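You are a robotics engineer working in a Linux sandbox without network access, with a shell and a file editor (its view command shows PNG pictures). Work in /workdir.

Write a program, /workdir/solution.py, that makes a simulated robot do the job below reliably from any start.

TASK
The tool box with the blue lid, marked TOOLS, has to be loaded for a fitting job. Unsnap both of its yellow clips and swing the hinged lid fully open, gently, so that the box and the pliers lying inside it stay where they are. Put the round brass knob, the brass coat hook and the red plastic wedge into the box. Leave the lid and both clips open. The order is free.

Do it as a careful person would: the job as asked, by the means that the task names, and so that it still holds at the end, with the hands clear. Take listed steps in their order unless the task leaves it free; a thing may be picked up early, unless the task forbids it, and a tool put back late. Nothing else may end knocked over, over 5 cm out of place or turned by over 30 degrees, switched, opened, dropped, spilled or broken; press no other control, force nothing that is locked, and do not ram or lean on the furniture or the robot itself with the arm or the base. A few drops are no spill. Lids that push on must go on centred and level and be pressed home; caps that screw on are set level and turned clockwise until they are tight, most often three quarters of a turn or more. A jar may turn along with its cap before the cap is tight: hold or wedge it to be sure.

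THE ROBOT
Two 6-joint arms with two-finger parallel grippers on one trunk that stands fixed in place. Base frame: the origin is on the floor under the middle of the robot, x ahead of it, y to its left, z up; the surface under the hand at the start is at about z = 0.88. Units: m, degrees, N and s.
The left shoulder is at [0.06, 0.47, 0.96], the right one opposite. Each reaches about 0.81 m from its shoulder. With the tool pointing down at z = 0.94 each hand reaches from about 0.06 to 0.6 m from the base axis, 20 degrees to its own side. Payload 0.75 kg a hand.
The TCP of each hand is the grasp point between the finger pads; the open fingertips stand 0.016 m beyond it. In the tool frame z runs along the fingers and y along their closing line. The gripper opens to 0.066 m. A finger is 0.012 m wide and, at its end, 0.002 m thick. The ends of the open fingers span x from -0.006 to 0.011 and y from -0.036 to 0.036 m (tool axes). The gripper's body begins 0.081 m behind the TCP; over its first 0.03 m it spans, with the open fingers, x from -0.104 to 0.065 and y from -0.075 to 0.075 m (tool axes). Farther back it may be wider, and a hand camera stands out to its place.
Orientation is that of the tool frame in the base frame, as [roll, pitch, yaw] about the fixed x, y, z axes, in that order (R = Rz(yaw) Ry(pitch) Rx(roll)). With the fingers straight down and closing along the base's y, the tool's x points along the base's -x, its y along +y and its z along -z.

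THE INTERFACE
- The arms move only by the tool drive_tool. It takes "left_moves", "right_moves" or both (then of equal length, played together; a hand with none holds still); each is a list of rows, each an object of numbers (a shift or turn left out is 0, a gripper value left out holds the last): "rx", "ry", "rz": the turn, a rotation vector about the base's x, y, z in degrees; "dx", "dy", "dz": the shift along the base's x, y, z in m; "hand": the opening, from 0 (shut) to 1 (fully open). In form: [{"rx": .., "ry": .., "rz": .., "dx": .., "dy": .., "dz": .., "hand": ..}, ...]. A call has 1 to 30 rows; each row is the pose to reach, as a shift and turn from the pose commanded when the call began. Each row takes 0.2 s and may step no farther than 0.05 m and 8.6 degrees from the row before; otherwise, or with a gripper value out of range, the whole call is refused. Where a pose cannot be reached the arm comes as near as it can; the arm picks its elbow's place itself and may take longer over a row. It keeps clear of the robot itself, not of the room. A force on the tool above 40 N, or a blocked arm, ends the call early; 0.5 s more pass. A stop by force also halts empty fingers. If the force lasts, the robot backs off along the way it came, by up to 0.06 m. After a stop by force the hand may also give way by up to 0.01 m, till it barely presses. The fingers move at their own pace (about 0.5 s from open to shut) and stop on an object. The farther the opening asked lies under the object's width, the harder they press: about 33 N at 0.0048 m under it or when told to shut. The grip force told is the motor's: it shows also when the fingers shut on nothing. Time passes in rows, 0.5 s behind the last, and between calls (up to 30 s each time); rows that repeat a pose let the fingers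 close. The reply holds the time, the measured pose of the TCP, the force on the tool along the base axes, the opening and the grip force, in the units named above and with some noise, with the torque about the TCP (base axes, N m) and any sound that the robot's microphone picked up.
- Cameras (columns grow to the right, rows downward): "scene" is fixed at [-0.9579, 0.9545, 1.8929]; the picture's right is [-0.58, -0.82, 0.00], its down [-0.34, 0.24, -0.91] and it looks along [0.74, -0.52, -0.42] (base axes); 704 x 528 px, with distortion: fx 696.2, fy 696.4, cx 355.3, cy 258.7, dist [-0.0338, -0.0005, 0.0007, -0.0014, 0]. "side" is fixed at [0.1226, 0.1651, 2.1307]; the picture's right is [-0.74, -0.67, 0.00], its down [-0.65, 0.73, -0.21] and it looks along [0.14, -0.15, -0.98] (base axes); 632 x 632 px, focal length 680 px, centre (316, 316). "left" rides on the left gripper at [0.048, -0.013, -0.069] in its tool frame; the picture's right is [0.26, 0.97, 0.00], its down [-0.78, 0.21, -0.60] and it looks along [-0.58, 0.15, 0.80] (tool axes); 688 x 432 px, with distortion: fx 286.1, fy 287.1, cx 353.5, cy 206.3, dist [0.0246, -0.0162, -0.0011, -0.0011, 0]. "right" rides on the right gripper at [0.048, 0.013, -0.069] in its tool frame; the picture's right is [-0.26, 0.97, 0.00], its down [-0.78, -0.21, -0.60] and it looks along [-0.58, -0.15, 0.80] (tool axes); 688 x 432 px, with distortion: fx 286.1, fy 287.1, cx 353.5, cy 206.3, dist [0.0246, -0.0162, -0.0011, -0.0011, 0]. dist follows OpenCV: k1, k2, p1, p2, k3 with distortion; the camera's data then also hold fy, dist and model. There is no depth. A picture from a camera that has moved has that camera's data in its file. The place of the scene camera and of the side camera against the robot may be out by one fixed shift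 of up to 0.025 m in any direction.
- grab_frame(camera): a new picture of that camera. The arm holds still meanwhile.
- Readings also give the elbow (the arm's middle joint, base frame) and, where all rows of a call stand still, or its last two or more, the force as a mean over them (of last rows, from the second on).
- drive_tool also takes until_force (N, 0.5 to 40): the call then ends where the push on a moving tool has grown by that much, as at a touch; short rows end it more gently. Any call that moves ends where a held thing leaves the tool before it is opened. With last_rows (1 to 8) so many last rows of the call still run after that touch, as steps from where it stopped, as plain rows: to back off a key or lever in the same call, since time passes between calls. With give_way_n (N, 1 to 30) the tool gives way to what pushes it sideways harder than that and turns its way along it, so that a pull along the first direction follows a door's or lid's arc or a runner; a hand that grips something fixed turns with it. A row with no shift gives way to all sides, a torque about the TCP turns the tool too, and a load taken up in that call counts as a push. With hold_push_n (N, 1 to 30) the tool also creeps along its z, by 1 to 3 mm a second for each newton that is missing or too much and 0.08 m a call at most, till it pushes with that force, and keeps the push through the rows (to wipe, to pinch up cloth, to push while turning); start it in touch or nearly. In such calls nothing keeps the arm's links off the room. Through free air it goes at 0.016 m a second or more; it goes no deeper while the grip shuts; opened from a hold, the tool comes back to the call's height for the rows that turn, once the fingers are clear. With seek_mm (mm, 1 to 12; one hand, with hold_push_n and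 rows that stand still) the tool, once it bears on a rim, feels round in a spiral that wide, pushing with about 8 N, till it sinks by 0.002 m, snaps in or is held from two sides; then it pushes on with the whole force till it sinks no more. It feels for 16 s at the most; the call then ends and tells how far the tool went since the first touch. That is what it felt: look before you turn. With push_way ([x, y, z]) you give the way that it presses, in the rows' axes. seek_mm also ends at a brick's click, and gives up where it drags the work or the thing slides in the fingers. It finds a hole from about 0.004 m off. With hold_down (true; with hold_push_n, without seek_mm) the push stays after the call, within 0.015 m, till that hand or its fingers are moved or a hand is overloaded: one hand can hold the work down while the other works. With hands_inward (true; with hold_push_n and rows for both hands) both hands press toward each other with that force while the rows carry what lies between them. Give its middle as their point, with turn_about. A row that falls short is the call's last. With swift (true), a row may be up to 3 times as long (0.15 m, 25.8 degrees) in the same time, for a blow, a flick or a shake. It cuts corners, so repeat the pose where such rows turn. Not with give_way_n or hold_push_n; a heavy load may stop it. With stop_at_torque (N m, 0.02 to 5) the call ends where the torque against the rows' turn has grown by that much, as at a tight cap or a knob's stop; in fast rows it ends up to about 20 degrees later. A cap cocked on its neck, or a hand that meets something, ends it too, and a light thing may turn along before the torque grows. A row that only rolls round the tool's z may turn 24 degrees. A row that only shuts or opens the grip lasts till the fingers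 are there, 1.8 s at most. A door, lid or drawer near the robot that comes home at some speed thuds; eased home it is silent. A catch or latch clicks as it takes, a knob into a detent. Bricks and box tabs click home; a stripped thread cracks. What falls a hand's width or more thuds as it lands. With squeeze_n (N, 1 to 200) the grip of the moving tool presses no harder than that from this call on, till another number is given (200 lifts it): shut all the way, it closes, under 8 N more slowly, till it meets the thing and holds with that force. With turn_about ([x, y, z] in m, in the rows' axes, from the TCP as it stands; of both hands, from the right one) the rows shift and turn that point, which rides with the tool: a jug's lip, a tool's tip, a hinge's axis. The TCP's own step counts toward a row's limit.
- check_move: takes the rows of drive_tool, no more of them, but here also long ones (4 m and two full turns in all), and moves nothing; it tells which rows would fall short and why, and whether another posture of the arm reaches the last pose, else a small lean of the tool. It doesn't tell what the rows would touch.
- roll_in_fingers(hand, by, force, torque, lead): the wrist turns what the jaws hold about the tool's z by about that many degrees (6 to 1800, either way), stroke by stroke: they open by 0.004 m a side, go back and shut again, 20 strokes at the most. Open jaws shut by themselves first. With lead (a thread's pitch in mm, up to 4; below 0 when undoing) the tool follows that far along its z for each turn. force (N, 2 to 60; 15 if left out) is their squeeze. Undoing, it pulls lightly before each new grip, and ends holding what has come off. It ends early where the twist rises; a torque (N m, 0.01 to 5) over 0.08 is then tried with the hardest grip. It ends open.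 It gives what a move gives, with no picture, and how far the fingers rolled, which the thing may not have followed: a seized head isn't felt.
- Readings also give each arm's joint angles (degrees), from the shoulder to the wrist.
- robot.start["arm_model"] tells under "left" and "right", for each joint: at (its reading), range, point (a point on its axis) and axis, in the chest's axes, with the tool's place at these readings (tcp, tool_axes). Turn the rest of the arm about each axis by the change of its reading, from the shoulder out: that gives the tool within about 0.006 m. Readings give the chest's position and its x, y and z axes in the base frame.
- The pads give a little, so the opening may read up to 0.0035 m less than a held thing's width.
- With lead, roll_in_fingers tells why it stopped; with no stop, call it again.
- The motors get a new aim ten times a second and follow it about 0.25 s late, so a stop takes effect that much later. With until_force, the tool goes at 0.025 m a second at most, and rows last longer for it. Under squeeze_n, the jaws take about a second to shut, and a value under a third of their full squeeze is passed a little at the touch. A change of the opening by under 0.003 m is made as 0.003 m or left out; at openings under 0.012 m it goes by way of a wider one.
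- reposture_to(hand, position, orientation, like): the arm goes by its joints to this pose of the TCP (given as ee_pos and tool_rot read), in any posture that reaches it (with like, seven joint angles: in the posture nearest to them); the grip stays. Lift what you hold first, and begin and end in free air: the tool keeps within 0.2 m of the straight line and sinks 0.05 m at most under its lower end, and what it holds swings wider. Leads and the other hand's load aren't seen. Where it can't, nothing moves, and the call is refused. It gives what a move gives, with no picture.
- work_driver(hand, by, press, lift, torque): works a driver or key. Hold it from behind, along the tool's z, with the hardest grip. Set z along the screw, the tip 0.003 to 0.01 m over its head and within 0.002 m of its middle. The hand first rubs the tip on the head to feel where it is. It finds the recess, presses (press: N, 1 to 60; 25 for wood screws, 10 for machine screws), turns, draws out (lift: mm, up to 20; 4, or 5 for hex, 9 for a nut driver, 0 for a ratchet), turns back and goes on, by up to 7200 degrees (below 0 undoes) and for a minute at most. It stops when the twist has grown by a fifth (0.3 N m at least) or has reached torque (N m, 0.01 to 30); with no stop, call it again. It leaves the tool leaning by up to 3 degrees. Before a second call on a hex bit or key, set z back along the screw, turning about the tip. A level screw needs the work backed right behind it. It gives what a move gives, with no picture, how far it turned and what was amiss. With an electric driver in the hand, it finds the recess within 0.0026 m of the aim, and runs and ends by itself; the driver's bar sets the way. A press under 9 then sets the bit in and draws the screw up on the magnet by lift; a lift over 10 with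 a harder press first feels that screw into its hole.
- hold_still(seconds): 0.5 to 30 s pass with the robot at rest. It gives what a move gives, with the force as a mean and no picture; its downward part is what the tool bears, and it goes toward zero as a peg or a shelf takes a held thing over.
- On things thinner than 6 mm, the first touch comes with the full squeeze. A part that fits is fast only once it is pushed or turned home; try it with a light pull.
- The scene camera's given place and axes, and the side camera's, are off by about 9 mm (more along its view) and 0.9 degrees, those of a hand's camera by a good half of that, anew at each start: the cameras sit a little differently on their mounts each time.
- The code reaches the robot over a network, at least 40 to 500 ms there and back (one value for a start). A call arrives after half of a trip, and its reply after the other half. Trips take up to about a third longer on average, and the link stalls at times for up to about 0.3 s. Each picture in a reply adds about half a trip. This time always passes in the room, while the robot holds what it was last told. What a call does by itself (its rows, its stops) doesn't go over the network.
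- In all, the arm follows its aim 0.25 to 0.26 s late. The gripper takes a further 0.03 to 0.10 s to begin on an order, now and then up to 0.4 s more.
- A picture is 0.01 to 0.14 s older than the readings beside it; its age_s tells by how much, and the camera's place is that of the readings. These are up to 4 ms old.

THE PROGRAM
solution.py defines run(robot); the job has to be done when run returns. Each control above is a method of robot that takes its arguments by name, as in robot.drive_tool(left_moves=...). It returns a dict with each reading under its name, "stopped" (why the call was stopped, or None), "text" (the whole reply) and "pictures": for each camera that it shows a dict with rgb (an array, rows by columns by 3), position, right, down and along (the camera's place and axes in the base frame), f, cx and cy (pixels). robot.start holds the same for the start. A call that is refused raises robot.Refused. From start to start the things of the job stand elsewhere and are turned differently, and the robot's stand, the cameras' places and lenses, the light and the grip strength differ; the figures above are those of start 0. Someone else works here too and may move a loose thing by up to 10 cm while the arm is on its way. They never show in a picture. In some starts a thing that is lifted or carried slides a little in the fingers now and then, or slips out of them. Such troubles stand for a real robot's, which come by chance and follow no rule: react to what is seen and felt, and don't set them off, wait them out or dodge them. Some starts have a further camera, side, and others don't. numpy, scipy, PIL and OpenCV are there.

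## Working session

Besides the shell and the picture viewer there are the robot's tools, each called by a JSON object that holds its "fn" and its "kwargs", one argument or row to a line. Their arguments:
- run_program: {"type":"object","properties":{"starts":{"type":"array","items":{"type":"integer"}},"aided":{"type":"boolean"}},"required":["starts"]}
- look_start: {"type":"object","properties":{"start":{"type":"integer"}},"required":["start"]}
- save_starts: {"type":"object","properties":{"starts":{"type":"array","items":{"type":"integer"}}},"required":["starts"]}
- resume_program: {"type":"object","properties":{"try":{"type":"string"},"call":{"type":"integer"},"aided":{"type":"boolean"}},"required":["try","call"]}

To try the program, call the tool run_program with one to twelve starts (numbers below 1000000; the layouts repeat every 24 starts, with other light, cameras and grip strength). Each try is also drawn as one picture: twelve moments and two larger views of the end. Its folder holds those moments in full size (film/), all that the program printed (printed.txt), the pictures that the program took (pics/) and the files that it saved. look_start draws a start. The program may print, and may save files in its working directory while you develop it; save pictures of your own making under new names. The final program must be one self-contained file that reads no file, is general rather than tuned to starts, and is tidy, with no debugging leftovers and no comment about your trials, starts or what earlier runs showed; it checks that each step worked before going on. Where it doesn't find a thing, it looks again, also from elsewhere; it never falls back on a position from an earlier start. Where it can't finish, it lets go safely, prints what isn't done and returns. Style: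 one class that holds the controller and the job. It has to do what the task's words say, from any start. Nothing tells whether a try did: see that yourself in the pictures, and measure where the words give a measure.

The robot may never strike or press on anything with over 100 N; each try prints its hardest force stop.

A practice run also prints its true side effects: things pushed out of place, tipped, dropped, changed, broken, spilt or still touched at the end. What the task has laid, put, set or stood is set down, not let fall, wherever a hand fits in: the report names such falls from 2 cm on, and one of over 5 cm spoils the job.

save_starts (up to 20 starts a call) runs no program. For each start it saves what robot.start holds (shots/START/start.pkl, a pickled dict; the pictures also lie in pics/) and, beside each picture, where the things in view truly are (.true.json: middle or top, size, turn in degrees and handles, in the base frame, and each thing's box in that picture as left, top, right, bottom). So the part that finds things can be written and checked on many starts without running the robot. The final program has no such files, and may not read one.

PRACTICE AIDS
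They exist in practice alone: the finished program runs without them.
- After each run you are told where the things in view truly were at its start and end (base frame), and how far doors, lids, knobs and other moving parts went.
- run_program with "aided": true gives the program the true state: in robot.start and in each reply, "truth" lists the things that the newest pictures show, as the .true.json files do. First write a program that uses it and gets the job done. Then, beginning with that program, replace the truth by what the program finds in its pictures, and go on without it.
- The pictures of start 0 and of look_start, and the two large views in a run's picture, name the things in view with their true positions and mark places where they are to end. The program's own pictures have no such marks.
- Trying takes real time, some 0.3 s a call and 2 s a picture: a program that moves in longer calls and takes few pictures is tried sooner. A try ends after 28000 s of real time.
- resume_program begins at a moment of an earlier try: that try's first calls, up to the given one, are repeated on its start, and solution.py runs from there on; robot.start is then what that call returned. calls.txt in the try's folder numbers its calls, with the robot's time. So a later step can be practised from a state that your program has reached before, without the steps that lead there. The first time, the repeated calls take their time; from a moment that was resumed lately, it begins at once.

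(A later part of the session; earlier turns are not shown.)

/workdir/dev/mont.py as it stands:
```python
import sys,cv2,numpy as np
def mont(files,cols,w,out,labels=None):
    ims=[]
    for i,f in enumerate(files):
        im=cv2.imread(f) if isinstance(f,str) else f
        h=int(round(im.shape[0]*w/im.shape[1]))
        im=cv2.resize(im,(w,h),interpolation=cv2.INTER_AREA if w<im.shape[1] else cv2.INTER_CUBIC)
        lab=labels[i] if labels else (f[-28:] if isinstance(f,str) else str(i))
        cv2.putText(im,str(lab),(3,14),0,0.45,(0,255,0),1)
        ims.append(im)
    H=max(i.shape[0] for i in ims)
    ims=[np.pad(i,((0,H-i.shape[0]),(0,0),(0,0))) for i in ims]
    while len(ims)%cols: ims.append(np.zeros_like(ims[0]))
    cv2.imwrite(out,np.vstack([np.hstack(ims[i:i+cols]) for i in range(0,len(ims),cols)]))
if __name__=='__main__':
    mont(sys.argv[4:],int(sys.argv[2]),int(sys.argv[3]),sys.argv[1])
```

View /workdir/dev/c3.png

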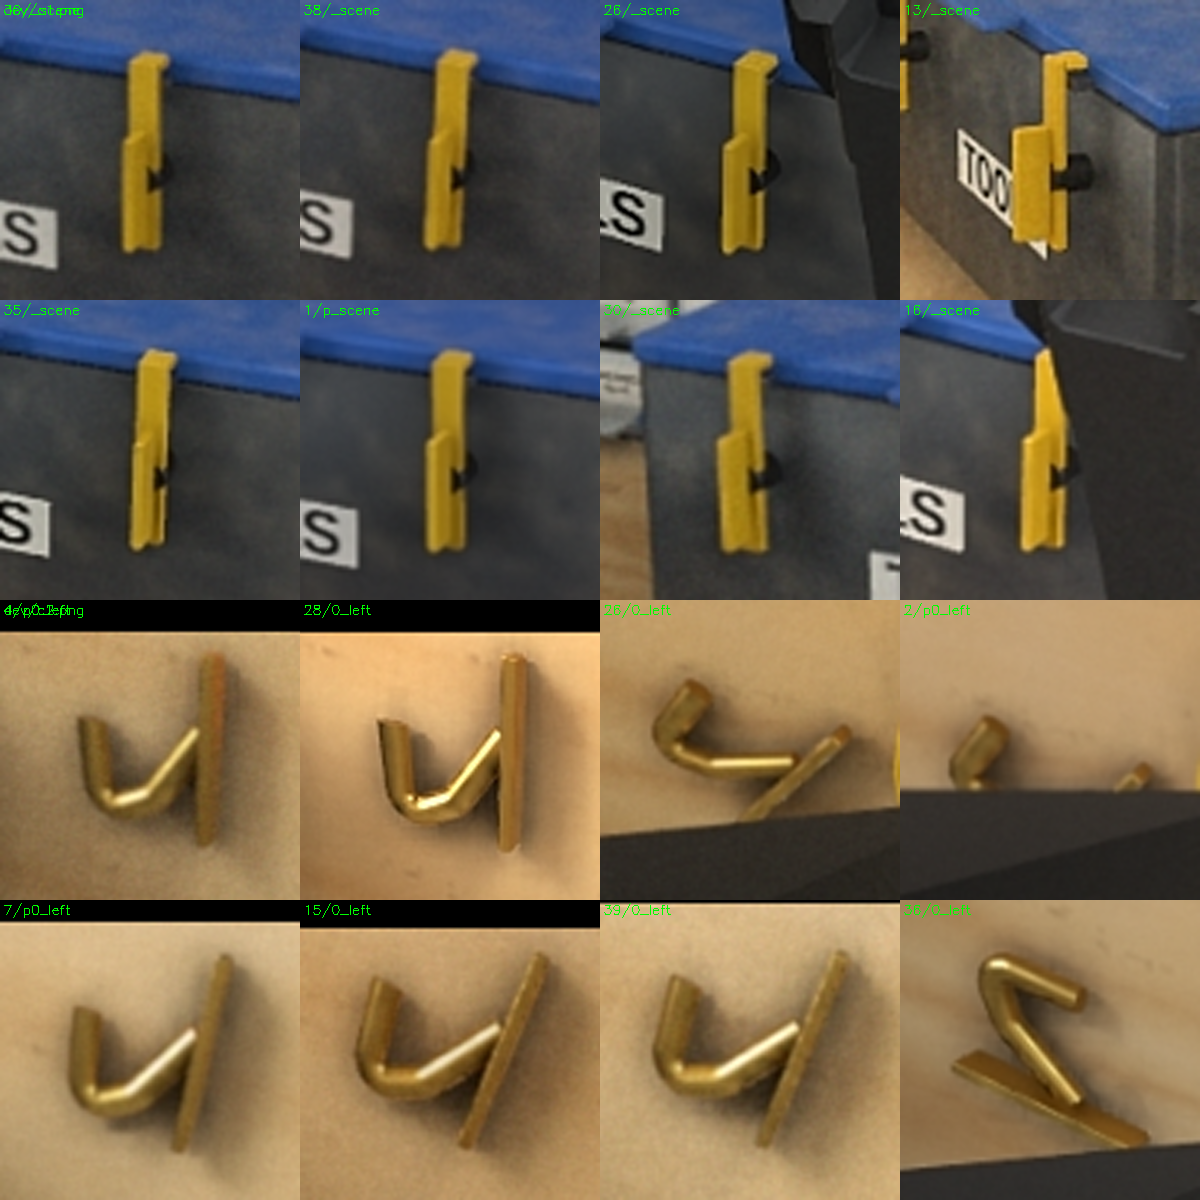

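```bash
cd /workdir && cat > dev/lib0.py <<'E'
import numpy as np, pickle, time, os, sys
from scipy.spatial.transform import Rotation as Rot
np.set_printoptions(precision=4, suppress=True, linewidth=160)
def unit(v): v=np.asarray(v,float); return v/np.linalg.norm(v)
def frame(z,x):
    z=unit(z); x=np.asarray(x,float); x=unit(x-z*(x@z)); return np.c_[x,np.cross(z,x),z]
def rv(v): return Rot.from_rotvec(np.radians(v)).as_matrix()
class X:
    def __init__(s,robot):
        s.r=robot; s.last=robot.start; s.n=0; s.log=[]
    def pose(s,h):
        return np.array(s.last[h+'_ee_pos'],float), Rot.from_euler('xyz',s.last[h+'_tool_rot'],degrees=True).as_matrix()
    def show(s,h,tag=''):
        l=s.last
        print(tag,h,'t',l['time_s'],'p',l[h+'_ee_pos'],'r',l[h+'_tool_rot'],'F',l[h+'_force'],'T',l[h+'_torque'],'w',l[h+'_width'],l[h+'_grasp_force'],'q',l[h+'_joint angles'],'stop',l['stopped'], [ (k,l[k]) for k in l if 'sound' in k or 'hear' in k])
    def rows(s,h,poses,hand=None):
        p0,R0=s.pose(h); out=[]; pa,Ra=p0,R0
        for p,R in poses:
            p=np.array(p,float); d=Rot.from_matrix(R@Ra.T).as_rotvec()
            n=max(1,int(np.ceil(max(np.linalg.norm(p-pa)/s.step,np.degrees(np.linalg.norm(d))/s.ang))))
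            for i in range(1,n+1):
                pp=pa+(p-pa)*i/n; RR=Rot.from_rotvec(d*i/n).as_matrix()@Ra
                r=Rot.from_matrix(RR@R0.T).as_rotvec(degrees=True); dd=pp-p0
                row=dict(dx=dd[0],dy=dd[1],dz=dd[2],rx=r[0],ry=r[1],rz=r[2])
                row={k:float(v) for k,v in row.items()}
                if hand is not None: row['hand']=hand
                out.append(row)
            pa,Ra=p,R
        return out
    step=0.03; ang=6
    def go(s,h,p,R=None,hand=None,fix=0,step=0.03,ang=6,**kw):
        if R is None: R=s.pose(h)[1]
        s.step=step; s.ang=ang
        for it in range(6):
            rows=s.rows(h,[(p,R)],hand)
            s.last=s.r.drive_tool(**{h+'_moves':rows[:30]},**kw)
            if len(rows)<=30 or s.last['stopped']: break
        s.show(h,'go')
        for i in range(fix):
            s.last=s.r.drive_tool(**{h+'_moves':s.rows(h,[(p,R)],hand)}); s.show(h,'fix')
    def grip(s,h,v,**kw):
        s.last=s.r.drive_tool(**{h+'_moves':[{'hand':v}]},**kw); s.show(h,'grip')
    def snap(s,cam,tag=''):
        r=s.r.grab_frame(camera=cam)
        d={k:v for k,v in r.items()}; d['before']={k:v for k,v in s.last.items() if k!='pictures'}; d['tag']=tag
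        pickle.dump(d,open(f'snap{s.n:03d}_{cam}.pkl','wb')); s.n+=1
        if 'truth' in r:
            print('   snap',s.n-1,cam,tag,[(t['name'][9:],t['now']) for t in r['truth'] if 'tool box ' in t['name']])
        return r
    def truth(s,name):
        for t in s.r.start['truth']:
            if t['name']==name: return t
E
cat dev/lib0.py > solution.py; cat >> solution.py <<'E'
def run(robot):
    print(os.getcwd(), os.path.exists('/workdir/dev'), sys.version, os.cpu_count())
    x=X(robot)
    print(robot.start.keys()); print([t['name'] for t in robot.start['truth']])
    b=np.array(x.truth('tool box')['centre'])
    D=frame([0,0,-1],[-1,0,0])
    x.go('left',[0.3,0.47,1.16],D)
    print(x.last['text']); print(x.last.keys(), x.last['pictures'].keys())
    r=x.snap('left'); print(r['text']); print(r.keys())
    for w in (0.75,0.5,0.25,0.0):
        x.grip('left',w); x.snap('left','w')
    x.grip('left',1)
    c=b+[-0.13,0.12,0.04]
    x.go('left',c+[-0.08,0,0.16],D,fix=1); x.snap('left')
    F=frame([1,0,-1],[-1,0,-1])
    x.go('left',c+[-0.12,0,0.12],F,fix=1); x.snap('left')
    F=frame([1,0,0],[0,0,-1])
    print(robot.check_move(left_moves=x.rows('left',[(c+[-0.1,0,0.0],F)])))
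    x.go('left',c+[-0.1,0,0.04],F,fix=1); x.snap('left'); x.snap('scene'); x.snap('side')
    x.go('left',c+[-0.06,0,0.0],F,fix=2); x.snap('left'); x.snap('scene'); x.snap('side')
E
```

```text
(no output)
```

{"fn": "run_program", "kwargs": {
  "starts": [1],
  "aided": true
}}

```text
start 1: the program ran to its end; ended at 23 s after 29 calls; force stops 0; side effects: none; picture: runs/003_start1/film.png
truly, at the start (base frame, m): tool box left latch middle [0.291, 0.061, 1.006], turned to 0.0 degrees (shut 0.0, open 90.0); tool box right latch middle [0.291, -0.179, 1.006], turned to 0.0 degrees (shut 0.0, open 90.0); tool box lid middle [0.408, -0.059, 1.048], turned to -0.0 degrees (shut 0.0, open 100.0); cabinet knob middle [0.382, -0.343, 0.892], turned -174.0 degrees; tool box middle [0.41, -0.059, 0.96], turned -90.0 degrees; coat hook middle [0.308, 0.238, 0.887], turned -34.0 degrees; levelling wedge middle [0.373, -0.516, 0.887], turned 119.0 degrees; screw cup middle [0.37, 0.501, 0.92], turned -90.0 degrees; parts cup middle [0.37, -0.66, 0.92], turned -90.0 degrees; tiny wire connector drawer middle [0.667, 0.474, 1.202], slid to 0.0 (shut 0.0, open 0.111); tiny metric fluted dowel drawer middle [0.667, 0.474, 1.1], slid to 0.0 (shut 0.0, open 0.111); large angle bracket drawer middle [0.667, -0.482, 1.1], slid to 0.0 (shut 0.0, open 0.111); large metric shelf pin middle [0.618, -0.475, 0.959], turned 95.0 degrees; small wire connector drawer middle [0.667, 0.378, 1.202], slid to 0.0 (shut 0.0, open 0.111); small angle bracket drawer middle [0.667, -0.386, 1.1], slid to 0.0 (shut 0.0, open 0.111); small metric fluted dowel drawer middle [0.667, 0.378, 1.1], slid to 0.0 (shut 0.0, open 0.111)
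truly, at the end (base frame, m): tool box left latch middle [0.291, 0.061, 1.006], turned to 0.0 degrees (shut 0.0, open 90.0); tool box right latch middle [0.291, -0.179, 1.006], turned to 0.0 degrees (shut 0.0, open 90.0); tool box lid middle [0.408, -0.059, 1.048], turned to -0.0 degrees (shut 0.0, open 100.0); cabinet knob middle [0.382, -0.343, 0.892], turned -174.0 degrees; tool box middle [0.41, -0.059, 0.96], turned -90.0 degrees; coat hook middle [0.308, 0.238, 0.887], turned -34.0 degrees; levelling wedge middle [0.373, -0.516, 0.887], turned 119.0 degrees; parts cup middle [0.37, -0.66, 0.92], turned -90.0 degrees; knobs drawer middle [0.454, 0.215, 0.762], slid to 0.0 (shut 0.0, open 0.281); large angle bracket drawer middle [0.667, -0.482, 1.1], slid to 0.0 (shut 0.0, open 0.111); large metric shelf pin middle [0.618, -0.475, 0.959], turned 95.0 degrees; small angle bracket drawer middle [0.667, -0.386, 1.1], slid to 0.0 (shut 0.0, open 0.111); small metric wire connector drawer middle [0.667, -0.578, 1.1], slid to 0.0 (shut 0.0, open 0.111); large metric wall anchor drawer middle [0.667, -0.482, 1.034], slid to -0.0 (shut 0.0, open 0.111); tiny bed bolt middle [0.617, -0.253, 1.092], turned 86.0 degrees; small metric wall anchor drawer middle [0.667, -0.386, 1.034], slid to -0.0 (shut 0.0, open 0.111)
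truly, parts that move: tool box left latch turns from 0 (shut) to 90 (open) degrees: 0 at the start, 0 to 0 on the way, 0 at the end; tool box right latch turns from 0 (shut) to 90 (open) degrees: 0 at the start, 0 to 0 on the way, 0 at the end; tool box lid turns from 0 (shut) to 100 (open) degrees: -0 at the start, -0 to -0 on the way, -0 at the end; tiny wire connector drawer slides from 0 (shut) to 111 (open) mm: 0 at the start, 0 to 0 on the way, 0 at the end; tiny metric fluted dowel drawer slides from 0 (shut) to 111 (open) mm: 0 at the start, 0 to 0 on the way, 0 at the end; large angle bracket drawer slides from 0 (shut) to 111 (open) mm: 0 at the start, 0 to 0 on the way, 0 at the end; small wire connector drawer slides from 0 (shut) to 111 (open) mm: 0 at the start, 0 to 0 on the way, 0 at the end; small angle bracket drawer slides from 0 (shut) to 111 (open) mm: 0 at the start, 0 to 0 on the way, 0 at the end
mall angle bracket drawer', 'centre': [0.667, -0.386, 1.1], 'handles': [[0.584, -0.386, 1.09]], 'moves': 'slides', 'axis': [-1.0, 0.0, 0.0], 'now': 0.0, 'shut_open': [0.0, 0.111]}, {'name': 'small metric wire connector drawer', 'centre': [0.667, -0.578, 1.1], 'handles': [[0.584, -0.578, 1.09]], 'moves': 'slides', 'axis': [-1.0, 0.0, 0.0], 'now': 0.0, 'shut_open': [0.0, 0.111]}, {'name': 'large metric wall anchor drawer', 'centre': [0.667, -0.482, 1.034], 'handles': [[0.584, -0.482, 1.024]], 'moves': 'slides', 'axis': [-1.0, 0.0, 0.0], 'now': -0.0, 'shut_open': [0.0, 0.111]}, {'name': 'tiny bed bolt', 'centre': [0.617, -0.253, 1.092], 'size': [0.033, 0.01, 0.011], 'yaw': 86.0, 'tilt': 0, 'foot_top_z': [1.087, 1.098]}, {'name': 'small metric wall anchor drawer', 'centre': [0.667, -0.386, 1.034], 'handles': [[0.584, -0.386, 1.024]], 'moves': 'slides', 'axis':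 [-1.0, 0.0, 0.0], 'now': -0.0, 'shut_open': [0.0, 0.111]}, {'name': 'small metric door bumper drawer', 'centre': [0.667, -0.578, 1.034], 'handles': [[0.584, -0.578, 1.024]], 'moves': 'slides', 'axis': [-1.0, 0.0, 0.0], 'now': 0.0, 'shut_open': [0.0, 0.111]}], 'pictures': {}}
go left t 18.2 p [0.1787, 0.0654, 1.0534] r [-110.4, 88.7, -111.9] F [-0.4, -2.1, 3.1] T [0.07, 0.3, -0.28] w 0.0656 0.1 q [101.5, 19.9, 0.0, 103.9, -84.0, 98.0, 125.5] stop None []
fix left t 19.1 p [0.1805, 0.0628, 1.0382] r [34.9, 89.5, 34.4] F [2.2, 12.4, 1.2] T [0.0, 0.15, -0.45] w 0.0656 0.1 q [101.0, 22.7, 0.0, 103.3, -84.0, 98.8, 126.2] stop None []
   snap 7 left  [('left latch', 0.0), ('right latch', 0.0), ('lid', -0.0)]
   snap 8 scene  [('left latch', 0.0), ('right latch', 0.0), ('lid', -0.0)]
   snap 9 side  [('left latch', 0.0), ('right latch', 0.0), ('lid', -0.0)]
go left t 20.9 p [0.22, 0.0613, 1.0032] r [-72.1, 89.4, -71.4] F [-1.2, -1.6, 4.3] T [0.06, -0.14, 0.35] w 0.0656 0.0 q [95.5, 26.7, 0.0, 104.7, -86.0, 94.7, 132.2] stop None []
fix left t 21.8 p [0.2209, 0.0605, 0.9996] r [-105.5, 89.8, -105.2] F [-2.0, -2.1, 4.6] T [0.09, -0.19, 0.33] w 0.0656 0.1 q [95.4, 27.0, 0.0, 105.0, -86.1, 94.2, 132.2] stop None []
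fix left t 22.6 p [0.2211, 0.0615, 0.998] r [78.3, 89.7, 78.4] F [-1.4, -2.6, 2.5] T [-0.03, -0.09, 0.26] w 0.0656 0.1 q [95.4, 27.0, 0.0, 105.4, -86.3, 94.0, 132.2] stop None []
   snap 10 left  [('left latch', 0.0), ('right latch', 0.0), ('lid', -0.0)]
   snap 11 scene  [('left latch', 0.0), ('right latch', 0.0), ('lid', -0.0)]
   snap 12 side  [('left latch', 0.0), ('right latch', 0.0), ('lid', -0.0)]
```

```bash
cd /workdir && ls runs/003_start1 runs/003_start1/* | head -80; cut -c1-420 runs/003_start1/printed.txt; head -c 1500 runs/003_start1/calls.txt
```

```text
runs/003_start1/calls.txt
runs/003_start1/film.png
runs/003_start1/printed.txt
runs/003_start1/snap000_left.pkl
runs/003_start1/snap001_left.pkl
runs/003_start1/snap002_left.pkl
runs/003_start1/snap003_left.pkl
runs/003_start1/snap004_left.pkl
runs/003_start1/snap005_left.pkl
runs/003_start1/snap006_left.pkl
runs/003_start1/snap007_left.pkl
runs/003_start1/snap008_scene.pkl
runs/003_start1/snap009_side.pkl
runs/003_start1/snap010_left.pkl
runs/003_start1/snap011_scene.pkl
runs/003_start1/snap012_side.pkl
runs/003_start1/solution.py

runs/003_start1:
calls.txt
film
film.png
pics
printed.txt
snap000_left.pkl
snap001_left.pkl
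snap002_left.pkl
snap003_left.pkl
snap004_left.pkl
snap005_left.pkl
snap006_left.pkl
snap007_left.pkl
snap008_scene.pkl
snap009_side.pkl
snap010_left.pkl
snap011_scene.pkl
snap012_side.pkl
solution.py

runs/003_start1/film:
00_0s.png
01_6s.png
02_6s.png
03_11s.png
04_11s.png
05_18s.png
06_18s.png
07_20s.png
08_20s.png
09_23s.png
10_23s.png
11_23s.png

runs/003_start1/pics:
000_left.json
000_left.png
000_right.json
000_right.png
000_scene.json
000_scene.png
000_side.json
000_side.png
002_left.json
002_left.png
004_left.json
004_left.png
006_left.json
006_left.png
008_left.json
008_left.png
011_left.json
011_left.png
016_left.json
016_left.png
019_left.json
019_left.png
024_left.json
024_left.png
025_scene.json
025_scene.png
/workdir/runs/003_start1 True 3.13.15 (main, Aug  5 2026, 12:25:43) [GCC 15.3.0] 2
dict_keys(['stopped', 'text', 'time_s', 'left_ee_pos', 'left_tool_rot', 'left_force', 'left_torque', 'left_width', 'left_grasp_force', 'left_joint angles', 'left_elbow', 'right_ee_pos', 'right_tool_rot', 'right_force', 'right_torque', 'right_width', 'right_grasp_force', 'right_joint angles', 'right_elbow', 'chest position', 'chest axes', 'truth', 'pictures', 'arm_model'])
['tool box left latch', 'tool box right latch', 'tool box lid', 'cabinet knob', 'tool box', 'coat hook', 'levelling wedge', 'screw cup', 'parts cup', 'tiny wire connector drawer', 'tiny metric fluted dowel drawer', 'large angle bracket drawer', 'large metric shelf pin', 'small wire connector drawer', 'small angle bracket drawer', 'small metric fluted dowel drawer']
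go left t 0.8 p [0.3003, 0.4699, 1.158] r [-179.8, -0.4, 179.9] F [-0.2, 1.2, -3.1] T [0.01, -0.02, -0.02] w 0.066 0.1 q [-0.1, -19.3, 0.0, 90.8, 0.2, 108.9, -0.2] stop None []
time_s: 0.8
left_ee_pos: [0.3003, 0.4699, 1.158]
left_tool_rot: [-179.8, -0.4, 179.9]
left_force: [-0.2, 1.2, -3.1]
left_torque: [0.01, -0.02, -0.02]
left_width: 0.066
left_grasp_force: 0.1
left_joint angles: [-0.1, -19.3, 0.0, 90.8, 0.2, 108.9, -0.2]
left_elbow: [0.017, 0.4701, 1.263]
right_ee_pos: [0.3005, -0.4707, 1.1583]
right_tool_rot: [-179.9, -0.3, 179.7]
right_force: [0.6, -0.8, 0.7]
right_torque: [0.09, -0.05, 0.01]
right_width: 0.066
right_grasp_force: 0.1
right_joint angles: [-0.1, -19.2, 0.0, 90.7, -0.1, 108.9, 0.1]
right_elbow: [0.0171, -0.4699, 1.263]
left joints allow a turn about the tool's z of: [170.0, -170.0]
chest position: [0.0, 0.0002, 0.9598]
chest axes: [[1.0, 0.0, 0.0], [0.0, 1.0, 0.0], [0.0, 0.0, 1.0]]
dict_keys(['stopped', 'text', 'time_s', 'left_ee_pos', 'left_tool_rot', 'left_force', 'left_torque', 'left_width', 'left_grasp_force', 'left_joint angles', 'left_elbow', 'right_ee_pos', 'right_tool_rot', 'right_force', 'right_torque', 'right_width', 'right_grasp_force', 'right_joint angles', 'right_elbow', "left joints allow a turn about the tool's z of", 'chest position', 'chest axes', 'truth', 'pictures']) dict_key
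   snap 0 left  [('left latch', 0.0), ('right latch', 0.0), ('lid', -0.0)]
taken
dict_keys(['stopped', 'text', 'taken', 'truth', 'pictures'])
grip left t 2.1 p [0.3004, 0.4699, 1.1582] r [-179.8, -0.3, 179.9] F [0.6, 0.6, -2.8] T [0.01, 0.01, -0.01] w 0.05 0.1 q [-0.1, -19.3, 0.0, 90.8, 0.2, 108.9, -0.2] stop None []
   snap 1 left w [('left latch', 0.0), ('right latch', 0.0), ('lid', -0.0)]
grip left t 3.5 p [0.3004, 0.4699, 1.1583] r [-179.8, -0.3, 179.9] F [-0.6, 1.1, -2.9] T [0.01, -0.06, 0.01] w 0.033 0.0 q [-0.1, -19.3, 0.0, 90.7, 0.2, 108.9, -0.2] stop None []
   snap 2 left w [('left latch', 0.0), ('right latch', 0.0), ('lid', -0.0)]
grip left t 4.7 p [0.3004, 0.4699, 1.1584] r [-179.8, -0.3, 179.9] F [0.2, -2.1, -1.8] T [0.04, -0.03, 0.02] w 0.017 0.0 q [-0.1, -19.3, 0.0, 90.7, 0.2, 108.9, -0.2] stop None []
   snap 3 left w [('left latch', 0.0), ('right latch', 0.0), ('lid', -0.0)]
grip left t 6.0 p [0.3007, 0.4698, 1.1587] r [179.8, -0.3, 179.9] F [-2.2, 1.6, -6.1] T [-0.06, -0.32, -0.06] w 0.0 20.4 q [0.2, -19.3, 0.0, 90.7, -0.2, 108.9, 0.0] stop None []
   snap 4 left w [('left latch', 0.0), ('right latch', 0.0), ('lid', -0.0)]
grip left t 7.5 p [0.3007, 0.4698, 1.1588] r [179.8, -0.2, 179.9] F [4.7, -1.0, 3.6] T [0.03, 0.25, 0.04] w 0.0656 0.1 q [0.2, -19.3, 0.0, 90.7, -0.2, 108.9, 0.0] stop None []
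go left t 11.2 p [0.1988, 0.0624, 1.1576] r [179.6, 0.7, 180.0] F [-6.4, 19.0, -16.2] T [-0.34, -0.05, -0.08] w 0.0656 0.0 q [71.5, 21.6, 0.0, 40.5, -0.8, 118.0, 71.1] stop None []
fix left t 12.1 p [0.1987, 0.0594, 1.1606] r [179.6, 0.3, 179.9] F [-8.4, 19.9, -16.9] T [-0.32, -0.19, 0.02] w 0.0656 0.1 q [71.5, 23.3, 0.0, 37.0, -0.5, 119.9, 71.1] stop None []
   snap 5 left  [('left latch', 0.0), ('right latch', 0.0), ('lid', -0.0)]
go left t 14.7 p [0.1618, 0.0566, 1.1101] r [177.9, 44.6, 178.2] F [-0.9, -18.4, 5.8] T [0.31, 0.1, 0.25] w 0.0656 0.1 q [95.3, 11.5, 0.0, 76.5, -44.5, 95.9, 91.1] stop None []
fix left t 15.6 p [0.159, 0.0604, 1.12] r [-180.0, 45.0, 179.5] F [0.4, -16.6, 4.5] T [-0.23, 0.12, -0.34] w 0.0656 0.0 q [95.9, 10.0, 0.0, 76.9, -45.0, 96.0, 91.6] stop None []
   snap 6 left  [('left latch', 0.0), ('right latch', 0.0), ('lid', -0.0)]
{'stopped': None, 'text': 'every row is in reach', 'every row is in reach': '', 'truth': [{'name': 'tool box left latch', 'centre': [0.291, 0.061, 1.006], 'handles': [[0.28, 0.061, 1.0]], 'moves': 'turns', 'axis': [-1.0, 0.0, 0.0], 'pivot': [0.31, 0.061, 1.0], 'now': 0.0, 'shut_open': [0.0, 90.0]}, {'name': 'tool box right latch', 'centre': [0.291, -0.179, 1.006], 'handles': [[0.28, -0.179, 1.0]], 'moves': 'turns', '
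go left t 18.2 p [0.1787, 0.0654, 1.0534] r [-110.4, 88.7, -111.9] F [-0.4, -2.1, 3.1] T [0.07, 0.3, -0.28] w 0.0656 0.1 q [101.5, 19.9, 0.0, 103.9, -84.0, 98.0, 125.5] stop None []
fix left t 19.1 p [0.1805, 0.0628, 1.0382] r [34.9, 89.5, 34.4] F [2.2, 12.4, 1.2] T [0.0, 0.15, -0.45] w 0.0656 0.1 q [101.0, 22.7, 0.0, 103.3, -84.0, 98.8, 126.2] stop None []
   snap 7 left  [('left latch', 0.0), ('right latch', 0.0), ('lid', -0.0)]
   snap 8 scene  [('left latch', 0.0), ('right latch', 0.0), ('lid', -0.0)]
   snap 9 side  [('left latch', 0.0), ('right latch', 0.0), ('lid', -0.0)]
go left t 20.9 p [0.22, 0.0613, 1.0032] r [-72.1, 89.4, -71.4] F [-1.2, -1.6, 4.3] T [0.06, -0.14, 0.35] w 0.0656 0.0 q [95.5, 26.7, 0.0, 104.7, -86.0, 94.7, 132.2] stop None []
fix left t 21.8 p [0.2209, 0.0605, 0.9996] r [-105.5, 89.8, -105.2] F [-2.0, -2.1, 4.6] T [0.09, -0.19, 0.33] w 0.0656 0.1 q [95.4, 27.0, 0.0, 105.0, -86.1, 94.2, 132.2] stop None []
fix left t 22.6 p [0.2211, 0.0615, 0.998] r [78.3, 89.7, 78.4] F [-1.4, -2.6, 2.5] T [-0.03, -0.09, 0.26] w 0.0656 0.1 q [95.4, 27.0, 0.0, 105.4, -86.3, 94.0, 132.2] stop None []
   snap 10 left  [('left latch', 0.0), ('right latch', 0.0), ('lid', -0.0)]
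   snap 11 scene  [('left latch', 0.0), ('right latch', 0.0), ('lid', -0.0)]
   snap 12 side  [('left latch', 0.0), ('right latch', 0.0), ('lid', -0.0)]
1 0.8 s drive_tool
2 1.0 s grab_frame
3 2.1 s drive_tool
4 2.3 s grab_frame
5 3.5 s drive_tool
6 3.6 s grab_frame
7 4.7 s drive_tool
8 4.9 s grab_frame
9 6.0 s drive_tool
10 6.2 s grab_frame
11 7.5 s drive_tool
12 11.2 s drive_tool
13 12.1 s drive_tool
14 12.3 s grab_frame
15 14.7 s drive_tool
16 15.6 s drive_tool
17 15.8 s grab_frame
18 16.0 s check_move
19 18.2 s drive_tool
20 19.1 s drive_tool
21 19.3 s grab_frame
22 19.5 s grab_frame
23 19.8 s grab_frame
24 20.9 s drive_tool
25 21.8 s drive_tool
26 22.6 s drive_tool
27 22.8 s grab_frame
28 23.0 s grab_frame
29 23.2 s grab_frame
```

View /workdir/runs/003_start1/film.png

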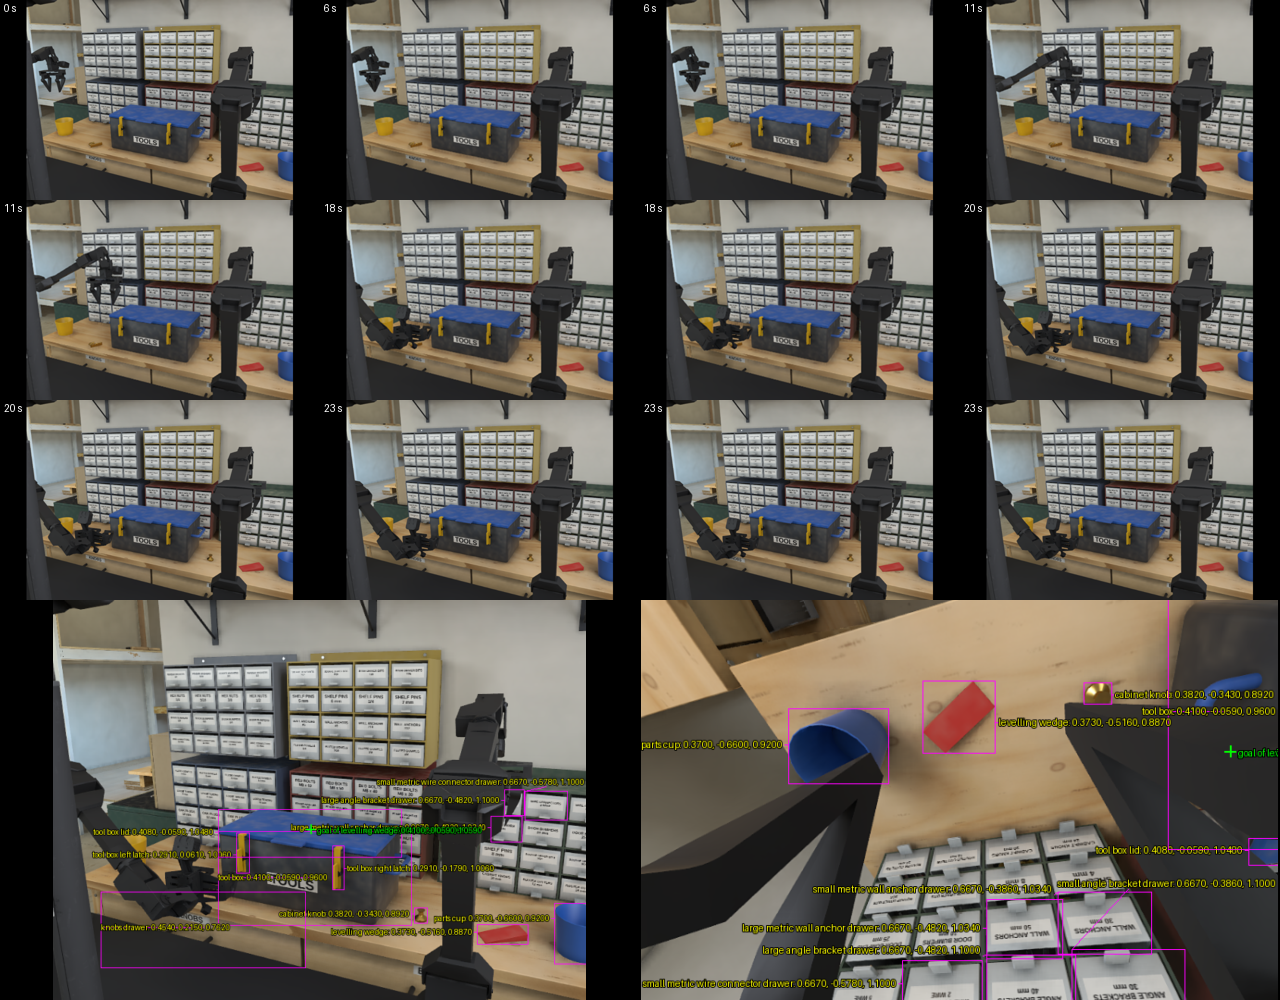

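```bash
cd /workdir && R=runs/003_start1/pics; python3 dev/mont.py dev/m1.png 2 688 $R/002_left.png $R/008_left.png $R/011_left.png $R/016_left.png $R/019_left.png $R/024_left.png; ls $R
```

```text
000_left.json
000_left.png
000_right.json
000_right.png
000_scene.json
000_scene.png
000_side.json
000_side.png
002_left.json
002_left.png
004_left.json
004_left.png
006_left.json
006_left.png
008_left.json
008_left.png
011_left.json
011_left.png
016_left.json
016_left.png
019_left.json
019_left.png
024_left.json
024_left.png
025_scene.json
025_scene.png
026_side.json
026_side.png
030_left.json
030_left.png
031_scene.json
031_scene.png
032_side.json
032_side.png
```

View /workdir/dev/m1.png

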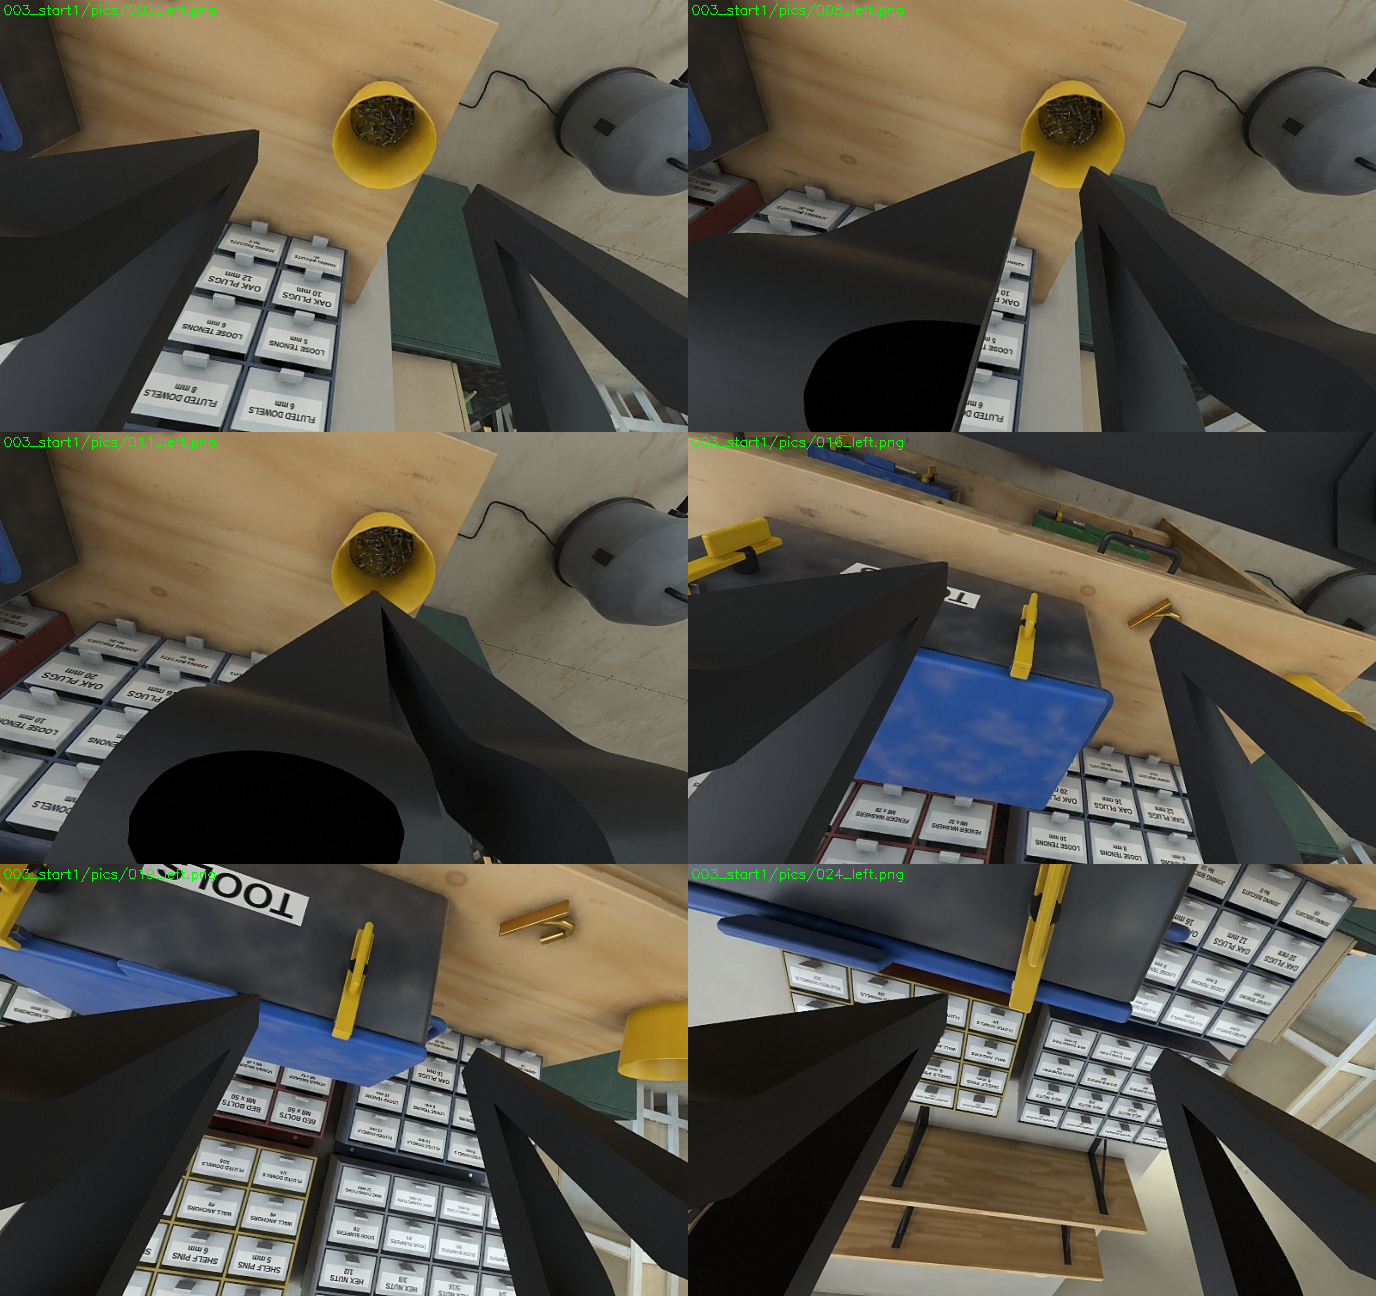

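```bash
cd /workdir && R=runs/003_start1/pics; python3 - <<'E'
import cv2,sys
sys.path.insert(0,'dev')
from mont import mont
R='runs/003_start1/pics/'
a=cv2.imread(R+'030_left.png'); b=cv2.imread(R+'031_scene.png')[230:450,0:350]; c=cv2.imread(R+'032_side.png')[330:582,200:600]
d=cv2.imread('shots/7/pics/000_scene.png')[80:370,300:704]
d=(255*(d/255.)**0.6).astype('uint8');c=(255*(c/255.)**0.6).astype('uint8');b=(255*(b/255.)**0.6).astype('uint8')
mont([a,b,c,d],2,688,'dev/m1.png')
E
```

```text
(no output)
```

View /workdir/dev/m1.png

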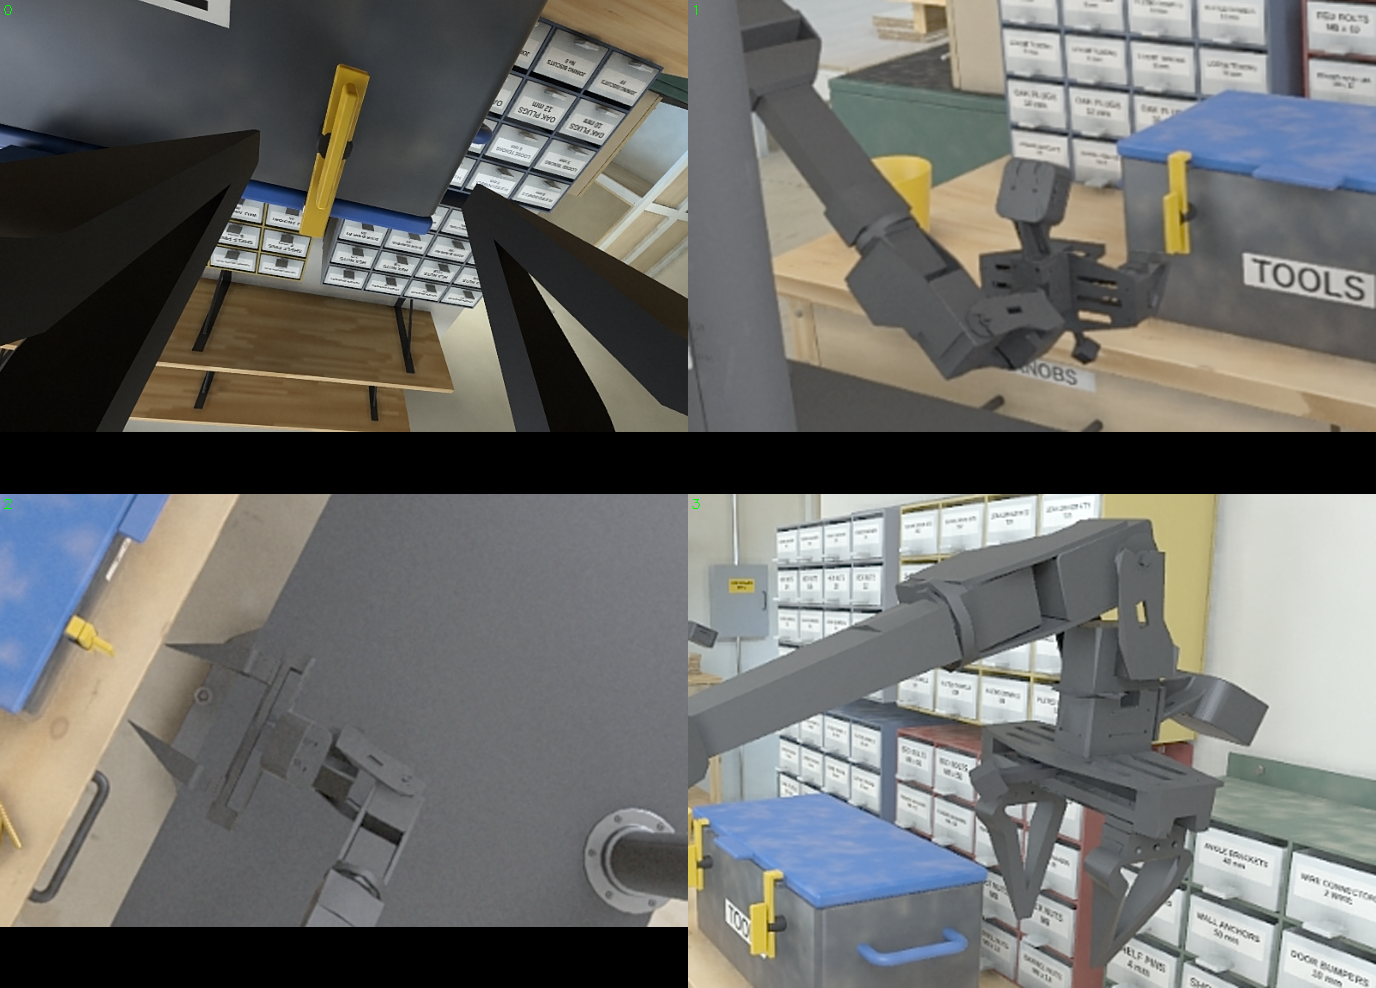

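```bash
cd /workdir && python3 - <<'E'
import pickle,json
d=pickle.load(open('runs/003_start1/snap006_left.pkl','rb'))
print(d.keys()); print(d['truth'][:3]); print({k:v for k,v in d['pictures']['left'].items() if k!='rgb'})
for s in (0,10):
  for t in json.load(open(f'shots/{s}/pics/000_right.true.json'))['things']: print(s,t['name'],t['centre'],t.get('handles'),t.get('box'))
E
ls runs/003_start1/pics/*true* 2>/dev/null; python3 -c "import importlib.util as u; print([m for m in ('numba','sklearn','torch','matplotlib','skimage','mujoco') if u.find_spec(m)])"; which gcc g++
```

```text
dict_keys(['stopped', 'text', 'taken', 'truth', 'pictures', 'before', 'tag'])
[{'name': 'tool box left latch', 'centre': [0.291, 0.061, 1.006], 'handles': [[0.28, 0.061, 1.0]], 'moves': 'turns', 'axis': [-1.0, 0.0, 0.0], 'pivot': [0.31, 0.061, 1.0], 'now': 0.0, 'shut_open': [0.0, 90.0]}, {'name': 'tool box right latch', 'centre': [0.291, -0.179, 1.006], 'handles': [[0.28, -0.179, 1.0]], 'moves': 'turns', 'axis': [1.0, 0.0, 0.0], 'pivot': [0.31, -0.179, 1.0], 'now': 0.0, 'shut_open': [0.0, 90.0]}, {'name': 'tool box lid', 'centre': [0.408, -0.059, 1.048], 'handles': [[0.295, -0.059, 1.052]], 'moves': 'turns', 'axis': [0.0, 1.0, 0.0], 'pivot': [0.514, -0.059, 1.04], 'now': -0.0, 'shut_open': [0.0, 100.0]}]
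{'position': array([0.0751, 0.0486, 1.1358]), 'right': array([-0.1728,  0.9684, -0.18  ]), 'down': array([0.1287, 0.2033, 0.9706]), 'along': array([ 0.9765,  0.1446, -0.1598]), 'f': 286.1, 'cx': 353.5, 'cy': 206.3, 'fy': 287.1, 'dist': array([ 0.0246, -0.0162, -0.0011, -0.0011,  0.    ]), 'model': 'radial', 'age_s': 0.046}
0 tool box left latch [0.291, 0.23, 1.006] [[0.28, 0.23, 1.0]] None
0 tool box right latch [0.291, -0.01, 1.006] [[0.28, -0.01, 1.0]] None
0 tool box lid [0.408, 0.11, 1.048] [[0.295, 0.11, 1.052]] None
0 cabinet knob [0.388, -0.169, 0.892] None [600, 50, 640, 78]
0 tool box [0.41, 0.11, 0.96] [[0.41, 0.345, 0.992], [0.41, -0.125, 0.992]] [654, -26, 719, 135]
0 coat hook [0.38, 0.414, 0.887] None None
0 levelling wedge [0.348, -0.329, 0.887] None [428, 15, 512, 103]
0 parts cup [0.37, -0.51, 0.92] None [264, 85, 365, 191]
0 screw cup [0.37, 0.67, 0.92] None None
0 medium wire connector drawer [0.667, 0.432, 1.202] [[0.584, 0.432, 1.192]] None
0 small metric wire connector drawer [0.667, -0.428, 1.1] [[0.584, -0.428, 1.09]] [404, 363, 509, 441]
0 medium metric fluted dowel drawer [0.667, 0.432, 1.1] [[0.584, 0.432, 1.09]] None
0 small wire connector drawer [0.667, 0.528, 1.202] [[0.584, 0.528, 1.192]] None
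0 large metric wire connector drawer [0.667, -0.524, 1.1] [[0.584, -0.524, 1.09]] [317, 377, 408, 441]
0 small metric fluted dowel drawer [0.667, 0.528, 1.1] [[0.584, 0.528, 1.09]] None
0 medium door bumper drawer [0.667, 0.432, 1.268] [[0.584, 0.432, 1.258]] None
10 tool box left latch [0.386, -0.08, 1.006] [[0.375, -0.08, 1.0]] None
10 tool box right latch [0.386, -0.32, 1.006] [[0.375, -0.32, 1.0]] [529, 91, 618, 150]
10 tool box lid [0.503, -0.2, 1.048] [[0.39, -0.2, 1.052]] [482, 135, 719, 338]
10 cabinet knob [0.441, -0.534, 0.892] None [330, 168, 350, 193]
10 tool box [0.505, -0.2, 0.96] [[0.505, 0.035, 0.992], [0.505, -0.435, 0.992]] [427, 33, 718, 322]
10 coat hook [0.351, 0.111, 0.887] None None
10 levelling wedge [0.592, -0.609, 0.887] None [299, 250, 355, 278]
10 screw cup [0.465, 0.36, 0.92] None None
10 parts cup [0.42, -0.76, 0.92] None [118, 185, 219, 263]
10 large shelf pin [0.665, -0.346, 1.324] None None
10 small angle bracket drawer [0.717, -0.486, 1.1] [[0.634, -0.486, 1.09]] [397, 388, 487, 441]
10 tiny wire connector drawer [0.717, 0.374, 1.202] [[0.634, 0.374, 1.192]] None
10 tiny metric fluted dowel drawer [0.717, 0.374, 1.1] [[0.634, 0.374, 1.09]] None
10 small metric wall anchor drawer [0.717, -0.486, 1.034] [[0.634, -0.486, 1.024]] [390, 334, 468, 394]
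10 large angle bracket drawer [0.717, -0.582, 1.1] [[0.634, -0.582, 1.09]] [323, 400, 398, 441]
10 large inch fluted dowel drawer [0.717, -0.344, 1.202] [[0.634, -0.344, 1.192]] None
['mujoco']which: no gcc in (/usr/local/sbin:/usr/local/bin:/usr/sbin:/usr/bin:/sbin:/bin)
which: no g++ in (/usr/local/sbin:/usr/local/bin:/usr/sbin:/usr/bin:/sbin:/bin)
```

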